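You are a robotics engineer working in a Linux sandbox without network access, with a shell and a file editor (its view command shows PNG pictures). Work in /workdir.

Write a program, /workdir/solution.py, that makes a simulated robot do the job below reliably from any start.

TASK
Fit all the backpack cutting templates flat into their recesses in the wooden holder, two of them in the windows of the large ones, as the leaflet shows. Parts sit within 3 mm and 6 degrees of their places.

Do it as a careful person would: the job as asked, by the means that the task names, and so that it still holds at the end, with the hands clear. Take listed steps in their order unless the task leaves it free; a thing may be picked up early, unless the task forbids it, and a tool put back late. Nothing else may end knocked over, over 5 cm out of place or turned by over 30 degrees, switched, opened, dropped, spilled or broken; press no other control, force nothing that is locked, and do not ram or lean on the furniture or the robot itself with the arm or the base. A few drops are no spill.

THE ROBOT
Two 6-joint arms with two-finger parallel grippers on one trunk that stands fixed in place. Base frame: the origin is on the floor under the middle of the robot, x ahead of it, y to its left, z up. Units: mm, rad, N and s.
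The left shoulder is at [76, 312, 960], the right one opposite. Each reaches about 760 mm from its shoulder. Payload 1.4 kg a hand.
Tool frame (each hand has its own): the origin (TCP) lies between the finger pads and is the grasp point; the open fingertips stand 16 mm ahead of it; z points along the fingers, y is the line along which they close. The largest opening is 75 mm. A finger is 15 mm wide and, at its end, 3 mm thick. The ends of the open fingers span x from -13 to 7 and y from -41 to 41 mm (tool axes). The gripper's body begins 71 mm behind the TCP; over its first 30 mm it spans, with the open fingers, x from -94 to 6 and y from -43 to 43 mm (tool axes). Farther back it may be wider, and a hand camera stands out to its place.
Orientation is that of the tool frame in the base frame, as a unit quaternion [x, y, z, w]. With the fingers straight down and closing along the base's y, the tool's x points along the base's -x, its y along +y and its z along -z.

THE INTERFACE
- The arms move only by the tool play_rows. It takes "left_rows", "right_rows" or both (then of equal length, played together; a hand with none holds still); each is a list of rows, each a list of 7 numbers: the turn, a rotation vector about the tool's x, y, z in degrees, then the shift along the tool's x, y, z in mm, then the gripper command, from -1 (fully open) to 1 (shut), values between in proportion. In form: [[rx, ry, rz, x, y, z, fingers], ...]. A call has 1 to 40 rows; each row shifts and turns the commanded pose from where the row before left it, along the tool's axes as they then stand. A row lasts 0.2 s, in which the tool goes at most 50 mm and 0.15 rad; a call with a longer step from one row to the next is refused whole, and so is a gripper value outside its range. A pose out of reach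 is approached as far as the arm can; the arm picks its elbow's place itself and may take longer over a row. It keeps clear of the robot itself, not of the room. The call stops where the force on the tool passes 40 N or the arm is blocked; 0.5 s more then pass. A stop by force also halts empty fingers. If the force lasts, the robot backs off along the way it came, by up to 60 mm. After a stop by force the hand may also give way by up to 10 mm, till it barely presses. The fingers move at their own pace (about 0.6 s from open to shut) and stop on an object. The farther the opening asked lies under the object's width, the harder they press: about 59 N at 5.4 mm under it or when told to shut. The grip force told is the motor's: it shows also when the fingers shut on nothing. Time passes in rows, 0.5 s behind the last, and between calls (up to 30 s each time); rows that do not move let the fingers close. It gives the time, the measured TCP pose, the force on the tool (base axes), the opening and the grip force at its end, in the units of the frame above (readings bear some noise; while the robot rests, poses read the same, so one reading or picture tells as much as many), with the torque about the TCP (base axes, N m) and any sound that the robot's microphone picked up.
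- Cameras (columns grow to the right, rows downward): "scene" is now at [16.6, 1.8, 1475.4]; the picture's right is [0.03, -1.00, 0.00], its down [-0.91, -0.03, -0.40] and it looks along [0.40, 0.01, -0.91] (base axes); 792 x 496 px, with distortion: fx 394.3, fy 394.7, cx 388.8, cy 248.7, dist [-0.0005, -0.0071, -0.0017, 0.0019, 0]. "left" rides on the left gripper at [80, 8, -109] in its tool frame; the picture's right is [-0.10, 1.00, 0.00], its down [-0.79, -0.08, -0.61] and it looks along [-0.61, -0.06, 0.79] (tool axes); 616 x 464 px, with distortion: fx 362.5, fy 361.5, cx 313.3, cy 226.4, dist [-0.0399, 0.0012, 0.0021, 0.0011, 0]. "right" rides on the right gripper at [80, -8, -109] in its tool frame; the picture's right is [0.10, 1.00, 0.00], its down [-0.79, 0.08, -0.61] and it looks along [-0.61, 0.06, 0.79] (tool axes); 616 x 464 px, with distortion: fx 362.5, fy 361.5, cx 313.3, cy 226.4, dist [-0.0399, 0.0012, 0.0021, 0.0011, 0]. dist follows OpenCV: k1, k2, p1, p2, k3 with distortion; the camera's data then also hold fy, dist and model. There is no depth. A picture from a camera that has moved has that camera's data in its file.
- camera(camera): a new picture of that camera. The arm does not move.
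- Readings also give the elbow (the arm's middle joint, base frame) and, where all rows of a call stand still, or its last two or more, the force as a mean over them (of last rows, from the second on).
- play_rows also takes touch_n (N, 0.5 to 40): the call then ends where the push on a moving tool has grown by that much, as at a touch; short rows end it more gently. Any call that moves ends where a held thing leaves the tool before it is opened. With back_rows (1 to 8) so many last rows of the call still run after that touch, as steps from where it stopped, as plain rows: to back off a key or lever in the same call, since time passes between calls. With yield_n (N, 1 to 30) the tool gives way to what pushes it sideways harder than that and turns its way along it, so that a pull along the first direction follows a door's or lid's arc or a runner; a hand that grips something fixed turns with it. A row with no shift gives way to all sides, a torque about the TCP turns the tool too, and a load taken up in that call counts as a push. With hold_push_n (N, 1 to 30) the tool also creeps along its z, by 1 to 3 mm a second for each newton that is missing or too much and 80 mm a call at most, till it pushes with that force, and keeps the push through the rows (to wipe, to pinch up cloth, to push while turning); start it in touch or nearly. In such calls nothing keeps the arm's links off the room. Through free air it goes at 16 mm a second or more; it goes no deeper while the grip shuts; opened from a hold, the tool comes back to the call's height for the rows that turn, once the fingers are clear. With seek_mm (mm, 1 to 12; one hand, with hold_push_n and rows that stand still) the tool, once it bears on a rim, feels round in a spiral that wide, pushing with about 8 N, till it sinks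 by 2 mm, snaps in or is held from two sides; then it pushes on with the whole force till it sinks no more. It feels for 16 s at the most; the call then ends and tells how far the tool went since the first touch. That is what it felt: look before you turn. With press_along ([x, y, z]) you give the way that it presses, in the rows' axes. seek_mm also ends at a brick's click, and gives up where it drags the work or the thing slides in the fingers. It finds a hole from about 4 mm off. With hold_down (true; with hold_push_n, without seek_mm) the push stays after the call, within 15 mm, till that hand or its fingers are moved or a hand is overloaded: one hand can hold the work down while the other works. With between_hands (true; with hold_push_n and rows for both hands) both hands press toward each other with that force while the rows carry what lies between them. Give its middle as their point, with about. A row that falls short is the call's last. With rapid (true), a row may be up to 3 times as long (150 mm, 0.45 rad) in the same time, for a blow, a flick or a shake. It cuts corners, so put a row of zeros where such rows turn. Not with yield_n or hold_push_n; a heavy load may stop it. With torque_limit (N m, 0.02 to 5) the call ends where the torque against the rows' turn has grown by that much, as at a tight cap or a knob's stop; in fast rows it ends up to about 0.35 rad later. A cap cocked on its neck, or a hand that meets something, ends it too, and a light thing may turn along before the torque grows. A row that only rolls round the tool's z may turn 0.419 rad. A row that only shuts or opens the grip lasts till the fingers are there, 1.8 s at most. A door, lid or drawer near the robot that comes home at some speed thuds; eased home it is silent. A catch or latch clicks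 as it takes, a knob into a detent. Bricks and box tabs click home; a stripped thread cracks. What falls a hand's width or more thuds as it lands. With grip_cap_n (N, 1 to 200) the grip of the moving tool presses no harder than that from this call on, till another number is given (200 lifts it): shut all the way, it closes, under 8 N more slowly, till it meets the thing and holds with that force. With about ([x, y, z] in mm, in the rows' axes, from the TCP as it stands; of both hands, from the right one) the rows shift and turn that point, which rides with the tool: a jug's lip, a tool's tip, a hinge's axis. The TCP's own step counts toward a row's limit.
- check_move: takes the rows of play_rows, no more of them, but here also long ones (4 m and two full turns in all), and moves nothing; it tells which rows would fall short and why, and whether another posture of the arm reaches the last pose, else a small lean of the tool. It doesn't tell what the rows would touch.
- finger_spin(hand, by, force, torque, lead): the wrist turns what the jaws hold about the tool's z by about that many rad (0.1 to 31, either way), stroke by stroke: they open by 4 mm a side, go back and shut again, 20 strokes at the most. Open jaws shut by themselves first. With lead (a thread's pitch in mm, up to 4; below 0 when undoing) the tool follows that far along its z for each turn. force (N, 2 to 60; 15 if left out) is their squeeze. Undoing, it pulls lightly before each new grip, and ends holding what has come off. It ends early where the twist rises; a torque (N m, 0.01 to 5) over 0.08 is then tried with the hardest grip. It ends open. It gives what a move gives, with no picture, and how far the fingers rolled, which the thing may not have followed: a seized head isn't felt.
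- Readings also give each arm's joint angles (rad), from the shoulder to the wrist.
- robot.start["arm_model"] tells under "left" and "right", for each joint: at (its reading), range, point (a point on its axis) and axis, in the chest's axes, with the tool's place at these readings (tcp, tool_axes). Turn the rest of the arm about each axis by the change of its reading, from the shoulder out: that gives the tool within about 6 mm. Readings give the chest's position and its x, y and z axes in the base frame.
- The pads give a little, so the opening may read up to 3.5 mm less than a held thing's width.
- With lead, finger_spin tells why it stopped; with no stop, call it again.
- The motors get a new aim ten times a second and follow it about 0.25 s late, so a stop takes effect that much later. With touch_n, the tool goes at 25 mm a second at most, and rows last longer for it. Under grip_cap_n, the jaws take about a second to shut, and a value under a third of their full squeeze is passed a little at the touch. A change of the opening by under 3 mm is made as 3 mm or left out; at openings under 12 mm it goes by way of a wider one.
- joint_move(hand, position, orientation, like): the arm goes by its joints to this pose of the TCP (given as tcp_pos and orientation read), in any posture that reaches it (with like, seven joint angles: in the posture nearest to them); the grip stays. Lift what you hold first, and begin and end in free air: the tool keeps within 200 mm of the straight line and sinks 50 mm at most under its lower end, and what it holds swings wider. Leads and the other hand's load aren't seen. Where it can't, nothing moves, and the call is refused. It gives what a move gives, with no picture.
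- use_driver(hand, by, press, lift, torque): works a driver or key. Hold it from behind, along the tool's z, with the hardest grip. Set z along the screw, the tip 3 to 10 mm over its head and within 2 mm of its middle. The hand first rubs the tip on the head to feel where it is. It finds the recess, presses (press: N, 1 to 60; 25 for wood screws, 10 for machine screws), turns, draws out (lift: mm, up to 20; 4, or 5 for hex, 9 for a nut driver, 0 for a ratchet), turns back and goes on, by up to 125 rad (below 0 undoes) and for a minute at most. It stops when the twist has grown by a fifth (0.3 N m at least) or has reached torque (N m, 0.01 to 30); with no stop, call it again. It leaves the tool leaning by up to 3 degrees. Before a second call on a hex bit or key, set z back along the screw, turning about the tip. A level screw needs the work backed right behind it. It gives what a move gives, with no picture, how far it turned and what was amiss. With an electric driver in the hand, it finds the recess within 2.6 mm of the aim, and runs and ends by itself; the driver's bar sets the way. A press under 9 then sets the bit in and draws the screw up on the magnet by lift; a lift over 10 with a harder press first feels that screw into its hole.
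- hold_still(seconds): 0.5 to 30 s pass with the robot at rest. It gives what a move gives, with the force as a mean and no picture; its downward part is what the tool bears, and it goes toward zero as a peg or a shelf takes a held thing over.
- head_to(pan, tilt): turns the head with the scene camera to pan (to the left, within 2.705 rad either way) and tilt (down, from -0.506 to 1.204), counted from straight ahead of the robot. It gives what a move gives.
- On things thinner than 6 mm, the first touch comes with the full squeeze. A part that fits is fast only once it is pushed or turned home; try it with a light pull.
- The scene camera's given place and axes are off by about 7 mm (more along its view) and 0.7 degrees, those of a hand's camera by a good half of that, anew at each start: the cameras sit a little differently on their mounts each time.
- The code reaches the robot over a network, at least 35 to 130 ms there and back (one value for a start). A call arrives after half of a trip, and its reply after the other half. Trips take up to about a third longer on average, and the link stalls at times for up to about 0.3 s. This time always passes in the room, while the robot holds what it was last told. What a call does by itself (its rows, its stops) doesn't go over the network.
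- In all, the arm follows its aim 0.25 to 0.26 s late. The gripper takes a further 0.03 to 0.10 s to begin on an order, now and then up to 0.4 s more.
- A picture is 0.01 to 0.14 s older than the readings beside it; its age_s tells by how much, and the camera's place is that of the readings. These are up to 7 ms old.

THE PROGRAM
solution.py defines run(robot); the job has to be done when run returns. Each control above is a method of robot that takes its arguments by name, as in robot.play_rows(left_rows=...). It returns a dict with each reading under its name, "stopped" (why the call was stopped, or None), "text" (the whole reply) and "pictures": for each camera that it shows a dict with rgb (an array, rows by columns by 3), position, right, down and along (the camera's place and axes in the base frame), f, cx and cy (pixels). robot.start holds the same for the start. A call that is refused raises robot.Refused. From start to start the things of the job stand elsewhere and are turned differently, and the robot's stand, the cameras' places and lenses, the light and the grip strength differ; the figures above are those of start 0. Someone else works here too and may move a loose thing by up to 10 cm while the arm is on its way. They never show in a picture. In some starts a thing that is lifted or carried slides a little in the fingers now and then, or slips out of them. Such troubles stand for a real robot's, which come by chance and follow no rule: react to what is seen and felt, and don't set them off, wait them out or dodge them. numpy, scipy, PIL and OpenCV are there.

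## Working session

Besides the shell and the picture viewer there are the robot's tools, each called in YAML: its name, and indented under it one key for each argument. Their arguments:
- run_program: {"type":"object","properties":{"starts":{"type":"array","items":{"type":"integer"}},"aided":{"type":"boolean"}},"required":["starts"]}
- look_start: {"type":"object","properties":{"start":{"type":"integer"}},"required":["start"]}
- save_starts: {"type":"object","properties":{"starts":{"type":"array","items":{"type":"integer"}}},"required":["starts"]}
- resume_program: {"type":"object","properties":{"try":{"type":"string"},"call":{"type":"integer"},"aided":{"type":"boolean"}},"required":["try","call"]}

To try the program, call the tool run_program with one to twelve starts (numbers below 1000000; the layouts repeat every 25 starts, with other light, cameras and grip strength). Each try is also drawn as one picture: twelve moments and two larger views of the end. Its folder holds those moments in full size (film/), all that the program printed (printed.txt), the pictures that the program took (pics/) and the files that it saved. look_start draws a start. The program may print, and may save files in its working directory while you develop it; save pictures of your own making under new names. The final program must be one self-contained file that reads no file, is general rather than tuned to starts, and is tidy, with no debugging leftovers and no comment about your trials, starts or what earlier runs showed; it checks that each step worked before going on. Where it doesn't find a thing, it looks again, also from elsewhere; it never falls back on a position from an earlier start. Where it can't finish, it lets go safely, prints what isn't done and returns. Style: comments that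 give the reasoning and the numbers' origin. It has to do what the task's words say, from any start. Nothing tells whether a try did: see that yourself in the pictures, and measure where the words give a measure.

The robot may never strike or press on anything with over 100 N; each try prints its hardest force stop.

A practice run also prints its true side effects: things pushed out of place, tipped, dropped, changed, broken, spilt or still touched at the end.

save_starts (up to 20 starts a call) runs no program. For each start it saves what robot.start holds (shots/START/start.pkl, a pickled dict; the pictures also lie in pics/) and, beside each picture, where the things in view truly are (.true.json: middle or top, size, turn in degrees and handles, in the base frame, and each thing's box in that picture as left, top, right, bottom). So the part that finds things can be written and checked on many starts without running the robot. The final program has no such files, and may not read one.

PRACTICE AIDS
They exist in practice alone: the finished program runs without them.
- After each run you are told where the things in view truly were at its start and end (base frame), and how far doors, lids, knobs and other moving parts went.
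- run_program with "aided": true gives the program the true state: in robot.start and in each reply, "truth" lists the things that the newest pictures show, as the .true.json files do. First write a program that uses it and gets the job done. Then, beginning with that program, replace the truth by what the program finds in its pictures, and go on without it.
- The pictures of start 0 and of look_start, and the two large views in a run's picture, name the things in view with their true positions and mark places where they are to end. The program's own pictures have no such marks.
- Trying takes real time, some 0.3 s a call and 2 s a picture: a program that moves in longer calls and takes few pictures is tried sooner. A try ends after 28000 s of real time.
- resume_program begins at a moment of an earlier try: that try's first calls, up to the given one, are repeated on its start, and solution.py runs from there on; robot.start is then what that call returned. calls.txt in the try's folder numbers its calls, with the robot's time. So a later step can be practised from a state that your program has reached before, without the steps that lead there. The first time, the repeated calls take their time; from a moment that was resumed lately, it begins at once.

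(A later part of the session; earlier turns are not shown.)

```bash
cd /workdir; grep -n "STOP" runs/014_start*/out.txt | cut -c1-330; awk '/ p50\]/,/ p67\]/' runs/014_start4/out.txt | grep -v "host" | cut -c1-150 | head -64
```

```text
runs/014_start19/out.txt:462:[575 1223s p162]   STOP/SOUND play_rows stopped in row 2 (left hand): it sank and bears again, or is held from two sides; the commanded pose is now the measured one  ['stopped in row 2 (left hand): it sank and bears again, or is held from two sides; the commanded pose is now the measured one']
runs/014_start4/out.txt:412:[445 997s p127]   STOP/SOUND play_rows stopped in row 1 (right hand): the force on the tool passed its limit at 40 N (the readings are from after the stop); the commanded pose is now the measured one  ['stops so far: 1, the hardest at 40 N\nstopped in row 1 (right hand): the force on the tool passed i
runs/014_start4/out.txt:423:[458 1019s p131]   STOP/SOUND play_rows stopped in row 4 (right hand): the held thing left the tool; the commanded pose is now the measured one  ['stops so far: 1, the hardest at 40 N\nstopped in row 4 (right hand): the held thing left the tool; the commanded pose is now the measured one']
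runs/014_start4/out.txt:556:[613 1338s p173]   STOP/SOUND play_rows stopped in row 2 (right hand): it sank and bears again, or is held from two sides; the commanded pose is now the measured one  ['stops so far: 1, the hardest at 40 N\nstopped in row 2 (right hand): it sank and bears again, or is held from two sides; the commande
runs/014_start4/out.txt:675:[793 1675s p218]   STOP/SOUND play_rows stopped in row 2 (right hand): it sank and bears again, or is held from two sides; the commanded pose is now the measured one  ['stops so far: 1, the hardest at 40 N\nstopped in row 2 (right hand): it sank and bears again, or is held from two sides; the commande
runs/014_start4/out.txt:748:[902 1881s p250]   STOP/SOUND play_rows stopped in row 2 (left hand): it sank and bears again, or is held from two sides; the commanded pose is now the measured one  ['stops so far: 1, the hardest at 40 N\nstopped in row 2 (left hand): it sank and bears again, or is held from two sides; the commanded 
[148 410s p50]   holder 0.78 [-2.12  1.37  2.44  0.62  0.01  0.14]
[148 410s p50]   inspect back panel 0.6 0.65 marks 0.5 [-0.72 -0.3   1.15  0.11  0.16 -0.34] [-0.23 -1.27 -1.54  4.24 -1.42  0.28] 0.29
[148 410s p50] pick lash patch right 8.7 pitch 90 12.0 115
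[152 422s p51]   again 0.39 [ 1.23 -0.89  2.47 -0.56 -0.56 -0.2 ] 0.39 [ 1.45 -1.04  2.61 -0.55 -0.51 -0.12]
[157 434s p51]   grip [ 0.52  0.57  2.72 -0.01  0.26 -0.02] 11.2
[159 436s p52]   held [0.82, 0.82] [ 1.22 -1.   -1.82 -0.31 -0.09  0.06] 11.2
[159 436s p52] set down [328. -95.   0.   0.   0.  60.] 33
[161 443s p53]   held [0.62, 0.75] [ 3.94 -2.63  3.17  0.11  0.02 -0.6 ] 11.2
[166 451s p53] pick lash patch right 2.8 pitch 23 12.0 0
[168 455s p54]   again 0.49 [-1.45 -1.72 -1.82 -0.02 -0.05 -0.21] 0.47 [-1.38 -1.68 -1.89 -0.07 -0.09 -0.2 ]
[173 467s p54]   grip [-0.29 -0.13 -0.1   0.13 -0.1  -0.2 ] 11.2
[175 470s p55]   held [0.56, 0.6] [ 0.23  0.36  0.18 -0.18  0.38  0.56] 11.2
[177 475s p56]   held [0.54, 0.56] [-0.41 -0.32 -0.12 -0.24  0.14  0.66] 11.2
[177 475s p56]   wide holder 0.4562651053134 0.7201669650009821
[177 475s p56]   holder 0.72 [-4.9   3.57  1.88  0.4  -0.07  0.06]
[182 482s p57]   held [0.62, 0.62] [-0.37 -0.27  0.45 -0.02  0.14 -1.12] 11.2
[182 482s p57]   holder 0.7 [-4.44  3.81  1.9   0.47  0.15 -0.09]
[182 482s p57]   ready [ 0.76 -0.04 10.99 -0.11  0.   -1.24] 1.1
[187 488s p58]   held [0.63, 0.63] [-0.31 -0.19  0.27  0.02 -0.06 -0.4 ] 11.2
[187 488s p58]   holder 0.7 [-3.43  4.05  1.61  0.41  0.11 -0.2 ]
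[187 488s p58]   ready [ 1.71  1.49  9.45  0.18 -0.34 -0.3 ] 2.3
[192 494s p59]   held [0.6, 0.6] [-0.11 -0.08  0.11  0.07 -0.14  0.2 ] 11.2
[192 494s p59]   wide holder 0.4724780241006846 0.7088746053174274
[192 494s p59]   holder 0.71 [-3.12  3.63  1.39  0.45  0.15 -0.28]
[192 494s p59]   ready [-0.    0.09  8.76 -0.1  -0.16  0.25] 0.2
[194 498s p60]   held [0.35, 0.44] [ 0.72  0.6   4.53 -0.1   0.04  0.64] 11.2
[194 498s p60]   holder 0.69 [-3.6   4.31  1.7   0.24  0.22 -0.05]
[194 498s p60]   down [-0.81  0.15  5.58  0.06 -0.03  0.26] 7.23
[195 515s p60]   seek 
[196 515s p61]   held [0.4, 0.44] [-0.03  0.27  0.76 -0.16  0.42  0.24] 11.2
[196 515s p61]   holder 0.65 [-4.72  0.73 -1.31 -0.15  0.3   0.04]
[196 515s p61]   down [ 0.05  0.81  5.56  1.29 -4.97 -0.83] 12.96
[199 518s p62]   held [0.41, 0.46] [-0.13  0.02  0.18  0.02  0.33 -0.79] 11.2
[199 518s p62]   holder 0.66 [-3.72  1.39  1.22  0.23  0.23 -0.08]
[204 524s p63]   held [0.42, 0.58] [-0.81 -0.68 -4.75 -1.05  1.77 -0.6 ] 11.2
[204 524s p63]   holder 0.69 [-3.13  3.24  1.16  0.41  0.16 -0.1 ]
[204 524s p63]   ready [-1.25  0.9   5.37 -1.01  1.65 -0.78] 1.7
[208 529s p64]   held [0.6, 0.64] [-0.52 -0.58 -0.14 -0.51  1.05  0.28] 11.2
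[208 529s p64]   holder 0.68 [-1.94  2.99  1.3   0.39  0.18 -0.25]
[208 529s p64]   ready [-0.67  1.    8.25 -0.47  1.09  0.35] 1.3
[213 535s p65]   held [0.56, 0.57] [-0.6  -0.34  0.23 -0.49  0.86  0.16] 11.2
[213 535s p65]   holder 0.67 [-2.13  2.55  0.96  0.37  0.18 -0.05]
[213 535s p65]   ready [ 0.79  0.18 10.   -0.42  0.6   0.  ] 0.8
[215 537s p66]   held [0.57, 0.58] [-0.25 -0.23  0.05 -0.28  0.49 -0.15] 11.2
[215 537s p66]   holder 0.67 [-1.5   2.64  0.65  0.2   0.21 -0.16]
[215 537s p66]   down [ 4.53  2.9   6.68  0.3  -0.57  0.  ] 17.23
[216 555s p66]   seek 
[217 555s p67]   held [0.48, 0.51] [ 0.27  0.15  0.24 -0.01 -0.15 -0.04] 11.2
```

```bash
cd /workdir; sed -n 150,160p runs/014_start4/calls.txt | cut -c1-400; ls runs/014_start4/pics | sed -n 100,104p
```

```text
150 421.7 s play_rows
151 422.5 s play_rows
152 422.6 s camera
153 428.0 s play_rows
154 429.8 s play_rows
155 431.2 s play_rows
156 432.6 s play_rows
157 434.1 s play_rows
158 436.5 s play_rows
159 436.6 s camera
160 442.6 s play_rows
167_right.png
170_right.json
170_right.png
172_right.json
172_right.png
```

```bash
cd /workdir; wc -l src/*.py dev/debug.py; cat src/p1_math.py src/p5_arm.py
```

```text
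  138 src/p1_math.py
  248 src/p2_shapes.py
  211 src/p3_vision.py
  105 src/p4_room.py
  187 src/p5_arm.py
  138 src/p6_find.py
  176 src/p7_plan.py
  467 src/p8_job.py
   37 dev/debug.py
 1707 total
"""Fit the eleven backpack templates into the wooden holder, in the order of the leaflet.

Lengths are mm and angles rad. A pose is a 4x4 matrix; most helpers also take stacks of them.
"""
import cv2
import numpy as np
from scipy.spatial import ConvexHull
from scipy.spatial.transform import Rotation

DEG = np.pi / 180
RNG = np.random.default_rng(1)


# ---------------------------------------------------------------------------------------- poses

def rot(axis, angle):
    angle = np.asarray(angle, float)
    T = np.zeros(angle.shape + (4, 4))
    i, j = (axis + 1) % 3, (axis + 2) % 3
    T[..., axis, axis] = T[..., 3, 3] = 1
    T[..., i, i] = T[..., j, j] = np.cos(angle)
    T[..., j, i] = np.sin(angle)
    T[..., i, j] = -np.sin(angle)
    return T


def shift(*p):
    p = np.asarray(p[0], float) if len(p) == 1 else np.stack(np.broadcast_arrays(*p), -1)
    T = np.zeros(p.shape[:-1] + (4, 4)) + np.eye(4)
    T[..., :3, 3] = p
    return T


def transposed(M):
    return np.swapaxes(M, -1, -2)


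def inv(T):
    out = np.zeros_like(T)
    out[..., :3, :3] = transposed(T[..., :3, :3])
    out[..., :3, 3:] = -out[..., :3, :3] @ T[..., :3, 3:]
    out[..., 3, 3] = 1
    return out


def to_pose(v):
    """Shift and rotation vector (six numbers) as a pose."""
    v = np.asarray(v, float)
    T = shift(v[..., :3])
    T[..., :3, :3] = Rotation.from_rotvec(v[..., 3:].reshape(-1, 3)).as_matrix().reshape(v.shape[:-1] + (3, 3))
    return T


def to_six(T):
    turn = Rotation.from_matrix(T[..., :3, :3].reshape(-1, 3, 3)).as_rotvec().reshape(T.shape[:-2] + (3,))
    return np.concatenate([T[..., :3, 3], turn], -1)


def carry(T, points):
    return np.asarray(points, float) @ transposed(T[..., :3, :3]) + T[..., None, :3, 3]


def norm(v):
    return np.linalg.norm(v, axis=-1)


def unit(v):
    return v / (norm(v)[..., None] + 1e-9)


def at_height(xy, z):
    return np.concatenate([xy, np.zeros(xy.shape[:-1] + (1,)) + z], -1)


def heading(T):
    return np.arctan2(T[..., 1, 0] - T[..., 0, 1], T[..., 0, 0] + T[..., 1, 1])


def lean(T):
    """Angle between a pose's z and the vertical."""
    return np.arccos(np.clip(T[..., 2, 2], -1, 1))


def spread(mm, degrees):
    """Standard deviations of a pose's six numbers; each argument is one value or three."""
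    return np.r_[np.ones(3) * mm, np.ones(3) * degrees * DEG]


def grid(*axes):
    return np.stack(np.meshgrid(*axes, indexing="ij"), -1).reshape(-1, len(axes))


# ----------------------------------------------------------------------------------- kinematics
# Link lengths and joint ranges are those of robot.start["arm_model"]. The third reading of each
# arm is a fixed joint and is left out. The right arm (side -1) mirrors the left (side +1).

JOINT_LOW = np.array([-2.583, -1.536, 0.035, -1.536, 0.035, -2.059])
JOINT_HIGH = np.array([3.019, 2.059, 3.054, 1.536, 3.107, 2.059])
UPPER_ARM, FOREARM, WRIST_DROP = 264.0, np.array([245.0, 0.0, 60.0]), 74.0
WRIST_TO_TCP = np.array([-44.0, 0.0, -166.35])
STRAIGHT_ELBOW = np.arctan2(FOREARM[2], FOREARM[0])
DOWN = rot(1, np.pi)   # the tool with its fingers straight down and its camera on the robot's side


def shoulder(side):
    return np.array([60.0, 300.0 * side, 960.0])


def forward(side, q):
    quarter = np.pi / 2
    return (shift(shoulder(side)) @ rot(2, -side * q[..., 0]) @ shift(20, 0, 0) @ rot(1, q[..., 1])
            @ shift(0, 0, UPPER_ARM) @ rot(1, q[..., 2] - quarter) @ shift(FOREARM)
            @ rot(1, q[..., 3] - quarter) @ shift(0, 0, -WRIST_DROP) @ rot(0, side * (q[..., 4] - quarter))
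            @ rot(2, side * q[..., 5]) @ shift(WRIST_TO_TCP) @ rot(1, np.pi))


def backward(side, T):
    """Joint angles (elbow up) for tool poses. Out of reach, the elbow comes out straight."""
    flange = T @ rot(1, np.pi)
    wrist = flange[..., :3, 3] - flange[..., :3, :3] @ WRIST_TO_TCP - shoulder(side)
    azimuth = np.arctan2(wrist[..., 1], wrist[..., 0])
    R = rot(2, -azimuth) @ flange
    pitch = np.arctan2(R[..., 0, 2], R[..., 2, 2])
    swing = -np.arcsin(np.clip(R[..., 1, 2], -1, 1))
    roll = np.arctan2(R[..., 1, 0], R[..., 1, 1])
    out = norm(wrist[..., :2]) - 20 + WRIST_DROP * np.sin(pitch)
    up = wrist[..., 2] + WRIST_DROP * np.cos(pitch)
    fore = norm(FOREARM)
    bend = np.arccos(np.clip((out ** 2 + up ** 2 - UPPER_ARM ** 2 - fore ** 2) / (2 * UPPER_ARM * fore), -1, 1))
    lift = np.arctan2(out, up) - np.arctan2(fore * np.sin(bend), UPPER_ARM + fore * np.cos(bend))
    elbow = bend + STRAIGHT_ELBOW
    return np.stack([-side * azimuth, lift, elbow, pitch + np.pi - lift - elbow,
                     side * swing + np.pi / 2, side * roll], -1)


def slack(q):
    """How far in rad joint angles are from any limit. Within 0.25 rad of straight, the elbow adds no reach."""
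    return np.minimum(np.minimum(q - JOINT_LOW, JOINT_HIGH - q).min(-1), (q[..., 2] - STRAIGHT_ELBOW - 0.25) / 2)

# -------------------------------------------------------------------------------------- the arms

WIDE_OPEN = 75.0


class Trouble(Exception):
    """A step did not work as planned."""


class Missing(Trouble):
    """A template has been sought everywhere in vain."""


class Arm:
    """One arm with its camera: where it truly is, and how to bring it where it should be.

    The readings differ from the truth by an offset in each joint and by a shift of the whole arm.
    Both are learnt from pictures of the holder.
    """

    ERRORS = np.r_[np.array([1, 1, 1, 4, 3, 4]) * DEG, spread(15, 1)]
    # How far a joint's command must lead before the joint overcomes its friction.
    DEAD_BAND = np.array([0.2, 0.75, 0.55, 0.3, 0.4, 0.35]) * DEG

    def __init__(self, robot, name, side):
        self.robot, self.name, self.side = robot, name, side
        self.read(robot.start)
        self.command, self.in_step, self.aperture = self.reading, False, WIDE_OPEN
        self.mount = inv(self.reading) @ View(robot.start["pictures"][name]).pose
        self.errors, self.doubt, self.sightings = np.zeros(12), np.diag(self.ERRORS ** 2), []
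        self.lead = np.stack([self.DEAD_BAND] * 2)
        self.held = self.in_hand = self.width = None
        self.parking = backward(side, shift(230, 500 * side, 985) @ DOWN)   # out of the scene camera's way

    def read(self, reply):
        self.joints = np.delete(reply[self.name + "_joint angles"], 2)
        self.reading = forward(self.side, self.joints)
        # The joints are told in steps of 0.1 degrees, the position more finely.
        self.finer = reply[self.name + "_tcp_pos"] - self.reading[:3, 3]
        self.reading[:3, 3] += self.finer
        self.opening = reply[self.name + "_width"]
        self.force = np.array(reply[self.name + "_ft_force"])

    # ---- calibration

    def base(self, errors):
        return shift(shoulder(self.side)) @ to_pose(errors[..., 6:]) @ shift(-shoulder(self.side))

    def tool_at(self, joints, errors=None):
        errors = self.errors if errors is None else errors
        return self.base(errors) @ forward(self.side, joints + errors[..., :6])

    def joints_for(self, tools):
        """Joint readings at which the tool truly is at these poses, and their margin to the limits."""
        true = backward(self.side, inv(self.base(self.errors)) @ tools)
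        return true - self.errors[:6], np.minimum(slack(true), slack(true - self.errors[:6]))

    @property
    def tool(self):
        return shift(self.finer) @ self.tool_at(self.joints)

    def learn(self, camera):
        """Add a camera pose measured on the holder, and solve for the arm's errors anew."""
        self.sightings.append((self.joints, shift(-self.finer) @ camera))
        joints, cameras = map(np.array, zip(*self.sightings))
        tools = cameras @ inv(self.mount)
        noise = spread(1.0, 0.2)   # play in the joints, which no reading shows
        for _ in range(4):
            trials = self.errors + np.r_[np.zeros((1, 12)), np.diag(self.ERRORS) * 1e-3]
            misses = (to_six(inv(tools) @ self.tool_at(joints, trials[:, None])) / noise).reshape(13, -1)
            slope = (misses[1:] - misses[0]) / (self.ERRORS[:, None] * 1e-3)
            weight = np.repeat(1 / (1 + (misses[0].reshape(-1, 6) ** 2).sum(1) / 50), 6)
            self.doubt = np.linalg.inv(slope * weight @ slope.T + firm(self.ERRORS))
            self.errors = self.errors - self.doubt @ (slope * weight @ misses[0] + firm(self.ERRORS) @ self.errors)

    def possible_cameras(self, count):
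        errors = RNG.multivariate_normal(self.errors, self.doubt, count)
        return self.tool_at(self.joints, errors) @ scatter(count, 1.5, 0.3) @ self.mount

    def look(self):
        view = View(self.robot.camera(camera=self.name)["pictures"][self.name])
        view.pose = self.tool @ self.mount
        return view

    def hide_hand(self, view):
        half = self.opening / 2 + 27
        carriage = grid((8, -94), (-half, half), (-62, -110))
        for body in [carriage] + [hull for half_finger in FINGER_HULLS for hull in both_fingers(half_finger, self.opening)]:
            view.hide(carry(inv(self.mount), body))
        return view

    # ---- motion

    def play(self, path, **options):
        """Command a row for each set of joint angles. Tells why the arm stopped early, if it did."""
        grip = float(np.clip(1 - 2 * self.aperture / WIDE_OPEN, -1, 1))
        poses = forward(self.side, np.array(path))
        for chunk in np.split(poses, range(40, len(poses), 40)):
            steps = to_six(inv(np.r_[self.command[None], chunk[:-1]]) @ chunk)
            rows = np.c_[steps[:, 3:] / DEG, steps[:, :3], np.full(len(chunk), grip)]
            reply = self.robot.play_rows(**{self.name + "_rows": rows.tolist()}, **options)
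            self.read(reply)
            self.reply = reply
            self.command = chunk[-1]
            stop = reply["stopped"] or ("out of reach" if "out of reach" in reply["text"] else None)
            if stop or "hold_push_n" in options:
                # The robot has changed its commanded pose, to somewhere near the measured one.
                self.command, self.in_step = self.reading, False
                return stop
        return None

    @property
    def aim(self):
        return backward(self.side, self.command)

    def between(self, start, end, speed):
        """Joint angles from after `start` to `end`, so that a row stays under `speed` mm and 0.12 rad."""
        line = forward(self.side, np.linspace(start, end, 21))
        steps = to_six(inv(line[:-1]) @ line[1:])
        rows = 20 * max(norm(steps[:, :3]).max() / speed, norm(steps[:, 3:]).max() / min(0.12, speed / 150))
        return list(np.linspace(start, end, int(rows) + 2)[1:])

    def jump(self, joints):
        """Go by the robot's own joint move, which also fixes the commanded pose anew."""
        T = forward(self.side, joints)
        self.read(self.robot.joint_move(hand=self.name, position=T[:3, 3].tolist(), like=np.insert(joints, 2, 0).tolist(),
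                                        orientation=Rotation.from_matrix(T[:3, :3]).as_quat().tolist()))
        self.command, self.in_step = T, True

    def shortfall(self, room, route):
        """By how much a route lacks room. Near its ends it may be as tight as they are; elsewhere it needs 25 mm."""
        tools = self.tool_at(np.array(route[:1] + [q for a, b in zip(route, route[1:]) for q in self.between(a, b, 8)]))
        free = np.minimum(*room.clearance(tools, max(self.opening, self.aperture)))
        if self.held:
            free = np.minimum(free, room.above(tools @ self.in_hand, self.held.points, room.far) + 8)
        wanted = [min(free[i], 20) - 3 + 0.25 * norm(tools[:, :3, 3] - tools[i, :3, 3]) for i in (0, -1)]
        return (np.minimum(np.minimum(*wanted), 25) - free).max()

    def travel(self, room, goal):
        """Go to joint angles by the lowest clear way: straight, or raised and drawn back at the ends."""
        if not self.in_step:
            self.jump(self.joints)
        start = self.aim
        raises = np.array([[0, 0, 0, 0, 0, 0], [0, -0.05, 0, 0.02, 0, 0], [0, -0.11, 0, 0.05, 0, 0],
                           [0, -0.2, 0.05, 0.05, 0, 0], [0, -0.35, 0.25, 0.05, 0, 0], [0, -0.65, 0.7, -0.1, 0, 0]])
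        tried = []
        for i, j in sorted(grid(*[np.arange(len(raises))] * 2), key=lambda ij: (max(ij), sum(ij))):
            up, over = np.clip([start + raises[i], goal + raises[j]], JOINT_LOW + 0.03, JOINT_HIGH - 0.03)
            route = [start] + [up] * min(i, 1) + [over] * min(j, 1) + [goal]
            tried.append((self.shortfall(room, route), route))
            if tried[-1][0] <= 0:
                break
        route = min(tried, key=lambda way: way[0])[1]
        path = [q for a, b in zip(route, route[1:]) for q in self.between(a, b, 30)]
        # Slow down at the end and lead by the dead band, so that the arm arrives and stays there.
        lead = self.DEAD_BAND * np.clip((goal - route[-2]) / (2 * DEG), -1, 1)
        last = path[-2] if len(path) > 1 else start
        stop = self.play(path[:-1] + [(last + 2 * goal) / 3, goal + lead, goal + lead, goal])
        if stop:
            raise Trouble(f"the {self.name} arm stopped on its way: {stop}")

    def glide(self, target, speed=8, learn=True):
        """A short straight move in which each joint is led by its dead band from the start."""
        now, goal = self.joints_for(np.array([self.tool, target]))[0]
        change = goal - now
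        way = (change > 0).astype(int), np.arange(6)
        moving = np.abs(change) > 0.05 * DEG
        lead = np.sign(change) * self.lead[way] * moving
        path = [now + lead * 0.7] + [q + lead for q in self.between(now, goal, speed)] + [goal + lead, goal]
        stop = self.play(self.between(self.aim, path[0], 30)[:-1] + path)
        if stop:
            raise Trouble(f"the {self.name} arm stopped: {stop}")
        if learn and self.in_step:
            short = (goal - self.joints_for(self.tool)[0]) * np.sign(change) * moving
            self.lead[way] = np.clip(self.lead[way] + 0.5 * short, 0.4 * self.DEAD_BAND, 1.7 * self.DEAD_BAND)

    def settle(self, target, mm, tries=4):
        for _ in range(tries):
            miss = to_six(inv(self.tool) @ target)
            if norm(miss[:3]) < mm and norm(miss[3:]) < mm * 0.5 * DEG:
                return
            self.glide(target)

    def grip(self, aperture, **options):
        self.aperture = aperture
        return self.play([self.aim], **options)
```

```bash
cd /workdir; cat src/p8_job.py
```

```text
# --------------------------------------------------------------------------------------- the job

GRIP_FORCE = 25    # holds a knob firmly, yet lets a plate right itself when it is pressed home
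PRESS_FORCE = 8
HOLDER_SEEN = 0.45  # the share of the holder's edges that must be met; chance meets about a quarter


def level(T):
    return shift(T[:3, 3]) @ rot(2, heading(T))


def apart(t, a, b):
    """The farthest that a point of the template lies from its twin in another pose."""
    return norm(carry(a, t.points) - carry(b, t.points)).max()


def nearest_twin(t, pose, to):
    """Of the poses that look alike, because the outline is symmetric, the one nearest to another."""
    return min((pose @ rot(2, 2 * np.pi * k / t.turns) for k in range(t.turns)), key=lambda T: apart(t, T, to))


class Job:
    def __init__(self, robot):
        self.robot = robot
        self.templates = make_templates()
        self.holder = Holder(self.templates)
        self.arms = [Arm(robot, "left", 1), Arm(robot, "right", -1)]
        self.board = self.leaflet = self.busy = None

    def room(self, without=None):
        loose = [t for t in self.templates if t is not without and not any(arm.held is t for arm in self.arms)]
        return Room(self.holder, self.board, self.leaflet, loose)

    def use(self, arm):
        """Only one arm is over the table at a time; None parks both."""
        if self.busy and self.busy is not arm:
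            self.busy.travel(self.room(), self.busy.parking)
        self.busy = arm

    # ---- the holder, which is the reference for everything else

    def move_holder(self, pose):
        for t in self.templates:
            if t.seated:
                t.pose = pose @ inv(self.holder.pose) @ t.pose
        self.holder.pose = pose

    def overview(self):
        """Find the holder with the scene camera, and the first time also the board and the leaflet."""
        self.use(None)
        x, y, z, turn = grid(np.arange(320, 720, 18.0), np.arange(-320, 321, 18.0), (745, 785, 825),
                             np.arange(0, 360, 12) * DEG).T
        for pan, tilt in ((0, 1.0), (0.3, 0.85), (-0.3, 0.85)):
            self.robot.head_to(pan=pan, tilt=tilt)
            view = View(self.robot.camera(camera="scene")["pictures"]["scene"], thinnest=1)
            guesses = search_holder(view, self.holder, inv(view.pose) @ shift(x, y, z) @ rot(2, turn),
                                    to_six(scatter(1000, [15, 15, 25], [0, 0, 8])))
            T, score = view.best_fit(guesses[:6], self.holder.edges, firm(spread([20, 20, 15], [0.7, 0.7, 10])), step=3)
            log("overview", score, sixd(view.pose @ T))
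            if score > HOLDER_SEEN:
                break
        else:
            raise Trouble("the holder is not in sight")
        self.move_holder(level(view.pose @ T))
        if self.board is None:
            view.pose = self.holder.pose @ inv(T)
            view.hide(carry(T, at_height(self.holder.outline.sample(10)[0], 0)), 4)
            under = self.holder.pose @ shift(0, 0, -HOLDER_HEIGHT)
            board, score = view.refit(sheet_edges(BOARD_SIZE), under, under @ scatter(600, [50, 30, 0.5], [0.1, 0.1, 6]), 600)
            self.board = level(board)
            upright = shift(0, 0, -BOARD_HEIGHT) @ rot(0, np.pi / 2 - LEAFLET_LEAN) @ shift(0, LEAFLET_SIZE[1] / 2, 0)
            foot = self.board @ shift(0, BOARD_SIZE[1] / 2 + 25, 0)
            leaflet, share = view.refit(sheet_edges(LEAFLET_SIZE), foot @ upright,
                                        foot @ scatter(600, [80, 15, 1], [0.5, 0.1, 2]) @ upright, 600)
            self.leaflet = level(leaflet @ inv(upright))
            log("board", score, sixd(inv(self.holder.pose) @ self.board), "leaflet", share, sixd(inv(self.board) @ self.leaflet))

    def fit_holder(self, arm, view, doubt):
        """The holder's pose in a hand's picture, or None. `doubt` are random moves that it may have made."""
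        expected = self.holder.pose
        possible = view.pose @ inv(arm.possible_cameras(len(doubt))) @ expected @ doubt
        pose, score = view.refit(self.holder.edges, expected, possible, 12, step=3)
        if score < HOLDER_SEEN + 0.1:
            errors = to_six(inv(expected) @ possible)
            guesses = search_holder(view, self.holder, inv(view.pose) @ possible, errors)
            T, wider = view.best_fit(guesses, self.holder.edges, np.linalg.inv(np.cov(errors.T)),
                                     inv(view.pose) @ expected, step=3)
            log("  wide holder", score, wider)
            pose, score = max((pose, score), (view.pose @ T, wider), key=lambda found: found[1])
        log("  holder", round(score, 2), sixd(inv(expected) @ pose))
        return pose if score > HOLDER_SEEN else None

    def register(self, arm, view):
        """Correct a picture's place by the holder in it; if the holder has been moved, follow it."""
        unmasked = view.free.copy()
        for t in self.templates:
            if t.seated:
                view.hide(carry(inv(view.pose) @ t.pose, t.knob_points))
        pose = self.fit_holder(arm, view, scatter(4000, [3, 3, 1], [0.1, 0.1, 0.7]))
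        view.free = unmasked
        if pose is None:
            before = self.holder.pose
            self.overview()
            raise Trouble(f"the holder was sought anew, {norm((self.holder.pose - before)[:3, 3]):.0f} mm from its place")
        if norm((pose - self.holder.pose)[:2, 3]) > 7 or abs(heading(inv(pose) @ self.holder.pose)) > 2 * DEG:
            self.move_holder(shift(*pose[:2, 3], self.holder.pose[2, 3]) @ rot(2, heading(pose)))
        view.pose = self.holder.pose @ inv(pose) @ view.pose

    def calibrate(self, arm):
        """Look at the holder from postures as unlike as possible, beginning high above it."""
        nominal, mounts = arm.mount, []
        postures = [(60, 0, 15, 190), (110, -70, 10, 150), (90, 70, 10, 150), (0, 0, 45, 150), (150, 0, -5, 130),
                    (120, -30, 20, 190), (60, 30, 30, 190)]
        for along, swing, tilt, distance in postures:
            spot = self.holder.pose[:3, 3] + [-10, arm.side * along, 0]
            view = self.look_at(spot, swing, tilt, distance, arm)
            mount, score = find_mount(View(view.picture), nominal, arm.opening)
            log("  mount", score, sixd(inv(nominal) @ mount))
            if score > 0.4:
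                mounts.append(to_six(inv(nominal) @ mount))
                arm.mount = nominal @ to_pose(np.median(mounts, 0))
            pose = self.fit_holder(arm, view, scatter(6000, 0.5, 0.1))
            if pose is not None:
                arm.learn(self.holder.pose @ inv(pose) @ view.pose)
            if len(arm.sightings) >= 5:
                break
        log("calibrated", arm.name, arm.errors[:6] / DEG, arm.errors[6:9])
        if len(arm.sightings) < 3:
            raise Trouble(f"the {arm.name} hand's camera does not find the holder")

    # ---- looking for templates

    def look_at(self, spot, swing=0, tilt=0, distance=140, arm=None):
        """A picture of a spot, with the hand swung and tilted by about so many degrees."""
        arm = arm or self.arms[int(spot[1] < 0)]
        self.use(arm)
        room = self.room()
        yaw, pitch, extra = grid(np.arange(-90, 91, 10) * DEG, np.arange(-15, 66, 5) * DEG, (0, 50, 100, 200)).T
        azimuth = np.arctan2(*(spot - shoulder(arm.side))[1::-1])
        tools = shift(spot) @ rot(2, azimuth + yaw) @ rot(1, -pitch) @ DOWN @ shift(10, 0, -distance - extra)
        joints, margin = arm.joints_for(tools)
        cost = np.abs(yaw / DEG - swing) + 2 * np.abs(pitch / DEG - tilt) + extra
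        cost[(margin < 0.08) | (np.minimum(*room.clearance(tools, WIDE_OPEN)) < 40)] = np.inf
        if not np.isfinite(cost.min()):
            raise Trouble("a place is out of the cameras' reach")
        arm.aperture = WIDE_OPEN
        arm.travel(room, joints[cost.argmin()])
        return arm.hide_hand(arm.look())

    def study(self, t, spot):
        """Look at a spot from several sides, till the pictures agree on how the template lies there."""
        finders, poses = [], []
        for swing, tilt in ((0, 0), (60, 20), (-60, 20), (0, 35)):
            finders.append(Finder(self.look_at(spot, swing, tilt, 115), self.room(t), spot))
            pose, merit = finders[-1].search(t, 70)
            log("  study", t.name, round(merit, 2), pose is not None and (sixd(pose)[:3], round(lean(pose) / DEG)))
            if merit > FAINT:
                poses.append(pose)
            if merit > SURE and lean(pose) < 3 * DEG:
                t.pose = pose
                return True
            if len(finders) > 1 and not poses:
                return False
            if len(finders) > 1:
                checks = max(([finder.check(t, pose) for finder in finders] for pose in poses),
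                             key=lambda fits: sum(merit for _, merit in fits))
                checks.sort(key=lambda fit: -fit[1])
                log("  agree", [round(m, 2) for _, m in checks], [round(lean(p) / DEG) for p, _ in checks])
                if checks[1][1] > LIKELY + 0.1 * (len(finders) == 2) - 0.05 * (len(finders) == 4):
                    t.pose = checks[0][0] @ to_pose(to_six(inv(checks[0][0]) @ checks[1][0]) / 2)
                    return True
        return False

    def spots(self, columns, rows):
        """Places on the ground, given in the board's frame."""
        room = self.room()
        spots = carry(self.board, at_height(grid(columns, rows), 0))
        return [at_height(spot[:2], room.height(spot)) for spot in spots if room.may_lie(spot)]

    def survey(self):
        """Take stock: go over both ends of the board, and look closer at what one picture leaves in doubt."""
        for side in (1, -1):
            hunches = []
            for spot in self.spots((275 * side,), (-110, 0, 110)) + self.spots((410 * side,), (110, 0, -110)):
                finder = Finder(self.look_at(spot), self.room(), spot)
                for t in self.templates:
                    if t.pose is None:
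                        pose, merit = finder.search(t, 150, lowest=1)
                        log("  survey", t.name, round(merit, 2), round(lean(pose) / DEG)) if pose is not None else 0
                        if merit > SURE and lean(pose) < 3 * DEG:
                            t.pose = pose
                        elif merit > FAINT:
                            hunches.append((merit, t, carry(pose, t.middle[None])[0]))
            for merit, t, spot in sorted(hunches, key=lambda hunch: -hunch[0]):
                if t.pose is None and all(norm(spot - hint) > 40 for hint in t.hints):
                    t.hints.append(spot)
        for t in self.templates:
            if t.pose is None and t.hints:
                self.study(t, t.hints[0])

    def find(self, t):
        """Look where the template is likeliest, then everywhere, nearest first."""
        centre = t.hints[0] if t.hints else self.holder.pose[:3, 3]
        studied = t.hints[:3]
        if any(self.study(t, spot) for spot in studied):
            return
        for spot in sorted(self.spots(np.arange(-560, 561, 140), (-130, -20, 90, 200)), key=lambda s: norm(s - centre)):
            pose, merit = Finder(self.look_at(spot), self.room(), spot).search(t, 170)
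            log("  find", t.name, spot, round(merit, 2))
            if merit > FAINT:
                spot = carry(pose, t.middle[None])[0]
                if merit > LIKELY + 0.1 or all(norm(spot - old) > 30 for old in studied):
                    studied.append(spot)
                    if self.study(t, spot):
                        return
        raise Missing("it is nowhere to be seen")

    def lose(self, t, spot, why):
        t.pose, t.seated, t.hints = None, False, [spot]
        raise Trouble(why)

    # ---- taking a template

    def look_again(self, arm, t):
        """From just over the template, see whether it still lies as thought."""
        spot = carry(t.pose, t.middle[None])[0]
        finder = Finder(arm.hide_hand(arm.look()), self.room(t), spot)
        pose, merit = finder.check(t, t.pose)
        other, better = finder.search(t, 150) if merit < SURE + 0.1 else (None, 0)
        log("  again", round(merit, 2), sixd(inv(t.pose) @ pose), round(better, 2),
            other is not None and sixd(inv(t.pose) @ nearest_twin(t, other, pose)))
        if better > max(merit + 0.1, FAINT):
            if better < SURE and apart(t, nearest_twin(t, other, pose), pose) > 10:
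                self.lose(t, carry(other, t.middle[None])[0], "it lies otherwise than thought")
            pose = nearest_twin(t, other, pose)
        elif merit < FAINT:
            self.lose(t, spot, "it is no longer there")
        t.pose = pose

    def see_load(self, arm, view):
        """Measure how the held template sits in the fingers, and mask it in the picture."""
        t, tool = arm.held, view.pose @ inv(arm.mount)
        if arm.opening < arm.width - 4:
            raise Trouble("it slipped out of the fingers")
        pads, fits = shift(0, 0, 9), []
        for size in (1, 5):   # The pads fix three ways of moving; in the others it may also have slid.
            slid = pads @ scatter(200, [1.2 * size, 0.5, 1.2 * size], [0.5, 1.2 * size, 0.5]) @ inv(pads)
            spun = scatter(200, 0, [0, 0, 2.5 * size])
            fits.append(view.refit(t.edges, tool @ arm.in_hand, tool @ slid @ arm.in_hand @ spun, 16 if size == 1 else 200))
        pose, score = fits[int(fits[1][1] > fits[0][1] + 0.08)]
        log("  held", [round(f[1], 2) for f in fits], sixd(inv(tool @ arm.in_hand) @ pose), arm.opening)
        arm.in_hand = inv(tool) @ pose
        view.hide(carry(inv(arm.mount) @ arm.in_hand, t.points))
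        return score

    def pick(self, t):
        planner = Planner(self.arms, self.room(t), t, self.holder.pose @ t.seat)
        arm, grasp, width = planner.pick()
        log("pick", t.name, arm.name, round(planner.debug, 1), "pitch", round(np.arctan2(-grasp[2, 0], -grasp[2, 2]) / DEG), width, round(lean(t.pose) / DEG))
        self.use(arm)
        planned, arm.aperture = t.pose, width + SPARE + 8
        t.failures.append(planned @ grasp)
        arm.travel(self.room(), arm.joints_for(planned @ grasp @ shift(0, 0, -APPROACH))[0])
        self.look_again(arm, t)
        if apart(t, planned, t.pose) > 14:
            t.failures.pop()
            return
        arm.aperture = width + SPARE
        arm.glide(t.pose @ grasp @ shift(0, 0, -APPROACH / 2))
        arm.glide(t.pose @ grasp)
        arm.settle(t.pose @ grasp, 1.5, 2)
        # Closing centres the thing and squares it to the pads; the rest of the miss stays.
        miss = to_six(inv(arm.tool) @ t.pose @ grasp)
        arm.grip(0, grip_cap_n=GRIP_FORCE)
        log("  grip", miss / K6, arm.opening)
        if abs(arm.opening - width + 0.5) > 3.5:
            self.let_go(arm, width)
            raise Trouble("the fingers missed it")
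        arm.held, arm.width, arm.in_hand = t, width, to_pose(miss * [1, 0, 1, 0, 1, 0]) @ inv(grasp)
        taken = arm.tool
        arm.glide(shift(0, 0, LIFT) @ taken)
        if self.see_load(arm, arm.hide_hand(arm.look())) < 0.25:
            arm.glide(taken, learn=False)
            self.let_go(arm, width)
            self.lose(t, taken[:3, 3], "it does not sit in the fingers as planned")
        t.failures.pop()

    def let_go(self, arm, width):
        """Ease off, open, and draw the fingers back along their length."""
        arm.play(arm.between(arm.aim, arm.joints, 8))
        arm.grip(max(width, arm.opening) + SPARE)
        arm.held = None
        arm.glide(arm.tool @ shift(0, 0, -APPROACH), learn=False)

    # ---- putting it down

    def observe(self, arm, t, turn):
        """From one picture: the held template's pose, and its seat's. Both are true relative to each other."""
        view = arm.hide_hand(arm.look())
        self.see_load(arm, view)
        self.register(arm, view)
        return view, view.pose @ inv(arm.mount) @ arm.in_hand, self.seat_in(view, t) @ turn

    def seat_in(self, view, t):
        """A template's seat. A window shifts with the play of the panel that it is cut in."""
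        if not t.host:
            return self.holder.pose @ t.seat
        home = self.holder.pose @ t.host.seat
        pose, score = view.refit(t.host.top_edges, home, home @ scatter(100, [0.6, 0.6, 0.1], [0.05, 0.05, 0.5]), 8)
        log("  host", round(score, 2), sixd(inv(home) @ pose))
        return pose @ inv(t.host.seat) @ t.seat

    def stands_out(self, view, t, pose, seat):
        """By how many mm the template's rim, as seen from the camera, lies outside its recess.

        A picture tells heights poorly, but a plate that is not sunk is seen shifted against the recess.
        """
        eye = carry(inv(seat), view.pose[None, :3, 3])
        rim = carry(inv(seat) @ pose, at_height(t.rim, PLATE))
        outside = [t.outline.outside((eye + (rim - eye) * (z - eye[:, 2:]) / (rim - eye)[:, 2:])[:, :2]).max()
                   for z in PLATE + np.array([-0.7, 0, 0.7])]
        return max(min(outside) - GAP, rim[:, 2].mean() - PLATE - 3.5)

    def bring(self, arm, pose, target):
        """The tool pose that takes the held template from a seen pose to a target in the same picture."""
        return arm.tool @ arm.in_hand @ inv(pose) @ target @ inv(arm.in_hand)

    def insert(self, arm, t, turn):
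        """Line the template up just over its recess and lower it; if it lands on the rim, feel for the way in."""
        seat = self.holder.pose @ t.seat @ turn
        arm.travel(self.room(), arm.joints_for(shift(0, 0, LIFT) @ seat @ inv(arm.in_hand))[0])
        view, pose, seat = self.observe(arm, t, turn)
        for attempt in range(3):
            for _ in range(3):
                ready = seat @ shift(0, 0, PLATE + 3)
                arm.settle(self.bring(arm, pose, ready), 0.5)
                view, pose, seat = self.observe(arm, t, turn)
                miss = carry(inv(seat) @ pose, at_height(t.rim, 0)) - at_height(t.rim, PLATE + 3)
                log("  ready", sixd(inv(seat) @ pose), round(norm(miss[:, :2]).max(), 1))
                if norm(miss[:, :2]).max() < 0.9 and np.abs(miss[:, 2]).max() < 2.5:
                    break
            arm.glide(self.bring(arm, pose, seat @ shift(0, 0, -2)), 4, learn=False)
            for felt in (False, True):
                if felt:
                    down = arm.reading[2, :3] * -1
                    arm.play([arm.aim] * 2, hold_push_n=PRESS_FORCE, seek_mm=3, press_along=down.tolist())
                    log("  seek", arm.reply["text"].split("head pan")[-1][20:200].replace("\n", " "))
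                view, pose, seat = self.observe(arm, t, turn)
                log("  down", sixd(inv(seat) @ pose), round(self.stands_out(view, t, pose, seat), 2))
                if self.stands_out(view, t, pose, seat) < 0.6:
                    t.pose = pose
                    return True
            arm.glide(shift(0, 0, LIFT / 2) @ arm.tool, learn=False)
            arm.jump(arm.joints)
            view, pose, seat = self.observe(arm, t, turn)
        arm.glide(shift(0, 0, LIFT / 2) @ arm.tool)
        return False

    def inspect(self, view, t):
        """Whether the template lies flush in its recess; notes where it is if it doesn't."""
        seat = nearest_twin(t, self.seat_in(view, t), t.pose)
        sunk, score = view.refit(t.top_edges, seat, seat @ scatter(200, [0.8, 0.8, 0.5], [0.5, 0.5, 1.5]), 12)
        free, better = view.refit(t.top_edges, seat, seat @ shift(0, 0, 3) @ scatter(200, 4, 5), 200)
        pose = free if better > score + 0.06 else sunk
        marks = view.score((inv(view.pose) @ pose)[None], t.marks, 1.5)[0][0]
        out = self.stands_out(view, t, pose, seat)
        log("  inspect", t.name, round(score, 2), round(better, 2), "marks", round(marks, 2), sixd(inv(seat) @ sunk), sixd(inv(seat) @ free), round(out, 2))
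        t.seated = out < 0.8 and marks > 0.12
        t.pose = seat if t.seated else pose
        return t.seated

    def put(self, arm, may_seat):
        t = arm.held
        self.use(arm)
        turn, stopover = Planner(self.arms, self.room(), t, self.holder.pose @ t.seat).put(arm, may_seat)
        if stopover:
            release, rest = stopover
            log("set down", sixd(inv(self.board) @ rest), round(lean(release) / DEG))
            arm.travel(self.room(), arm.joints_for(shift(0, 0, LIFT) @ release @ inv(arm.in_hand))[0])
            self.see_load(arm, arm.hide_hand(arm.look()))
            # Going 2 mm too low makes sure of the touch; the soft arm then presses with a few newtons.
            arm.glide(shift(0, 0, 12) @ release @ inv(arm.in_hand))
            arm.glide(shift(0, 0, -2) @ release @ inv(arm.in_hand), 5, learn=False)
            t.pose = rest
            self.let_go(arm, arm.width)
        elif self.insert(arm, t, turn):
            self.let_go(arm, arm.width)
            view = arm.hide_hand(arm.look())
            self.register(arm, view)
            if not self.inspect(view, t):
                raise Trouble("it did not stay in its recess")
        else:
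            t.failures.append(arm.tool)
            self.put(arm, False)

    # ---- the whole

    def back_off(self):
        """After a trouble: note what has left the fingers, and get the hand into free air."""
        arm = self.busy
        if arm:
            if arm.held and arm.opening < arm.width - 4:
                arm.held.pose, arm.held.hints = None, [at_height(arm.tool[:2, 3], self.board[2, 3])]
                arm.held = None
            if np.minimum(*self.room().clearance(arm.tool, arm.opening)) < 20:
                if not arm.held:
                    arm.grip(max(arm.aperture, 2 * KNOB_RADIUS + SPARE))
                arm.play(arm.between(arm.aim, arm.joints + [0, -0.07, 0, 0.04, 0, 0], 8))

    def fit(self, t, steps):
        """Find, take and put the template, again and again, till it is seated or the steps are used up."""
        for step in range(steps + 3):
            holding = [arm for arm in self.arms if arm.held]
            if t.seated or (step >= steps and not holding):
                return
            try:
                if holding:
                    self.put(holding[0], step <= steps)
                elif t.pose is None:
                    self.find(t)
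                else:
                    self.pick(t)
            except (Trouble, self.robot.Refused) as trouble:
                print(f"{t.name}: {trouble}")
                self.back_off()
                if isinstance(trouble, Missing):
                    return

    def final_check(self):
        """Look at every seated template once more, from a side from which it was not put in."""
        for t in self.templates:
            if t.seated:
                spot = carry(t.pose, t.middle[None])[0]
                for swing in (50, -50):
                    arm = self.arms[int(spot[1] < 0)]
                    view = self.look_at(spot, swing * arm.side, 15, 110, arm)
                    self.register(arm, view)
                    if self.inspect(view, t):
                        break

    def run(self):
        for arm in self.arms:
            arm.jump(arm.parking)
        self.overview()
        for arm in self.arms:
            self.calibrate(arm)
        self.survey()
        for _ in range(3):
            for t in self.templates:
                if not t.seated and (not t.host or t.host.seated):
                    self.fit(t, 14)
            self.final_check()
            if all(t.seated for t in self.templates):
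                break
        self.use(None)


def run(robot):
    job = Job(robot)
    try:
        job.run()
    except (Trouble, robot.Refused) as trouble:
        print(f"Stopped: {trouble}")
    left = [t.name for t in job.templates if not t.seated]
    print("Not in place: " + ", ".join(left) if left else "All templates are in place.")
```

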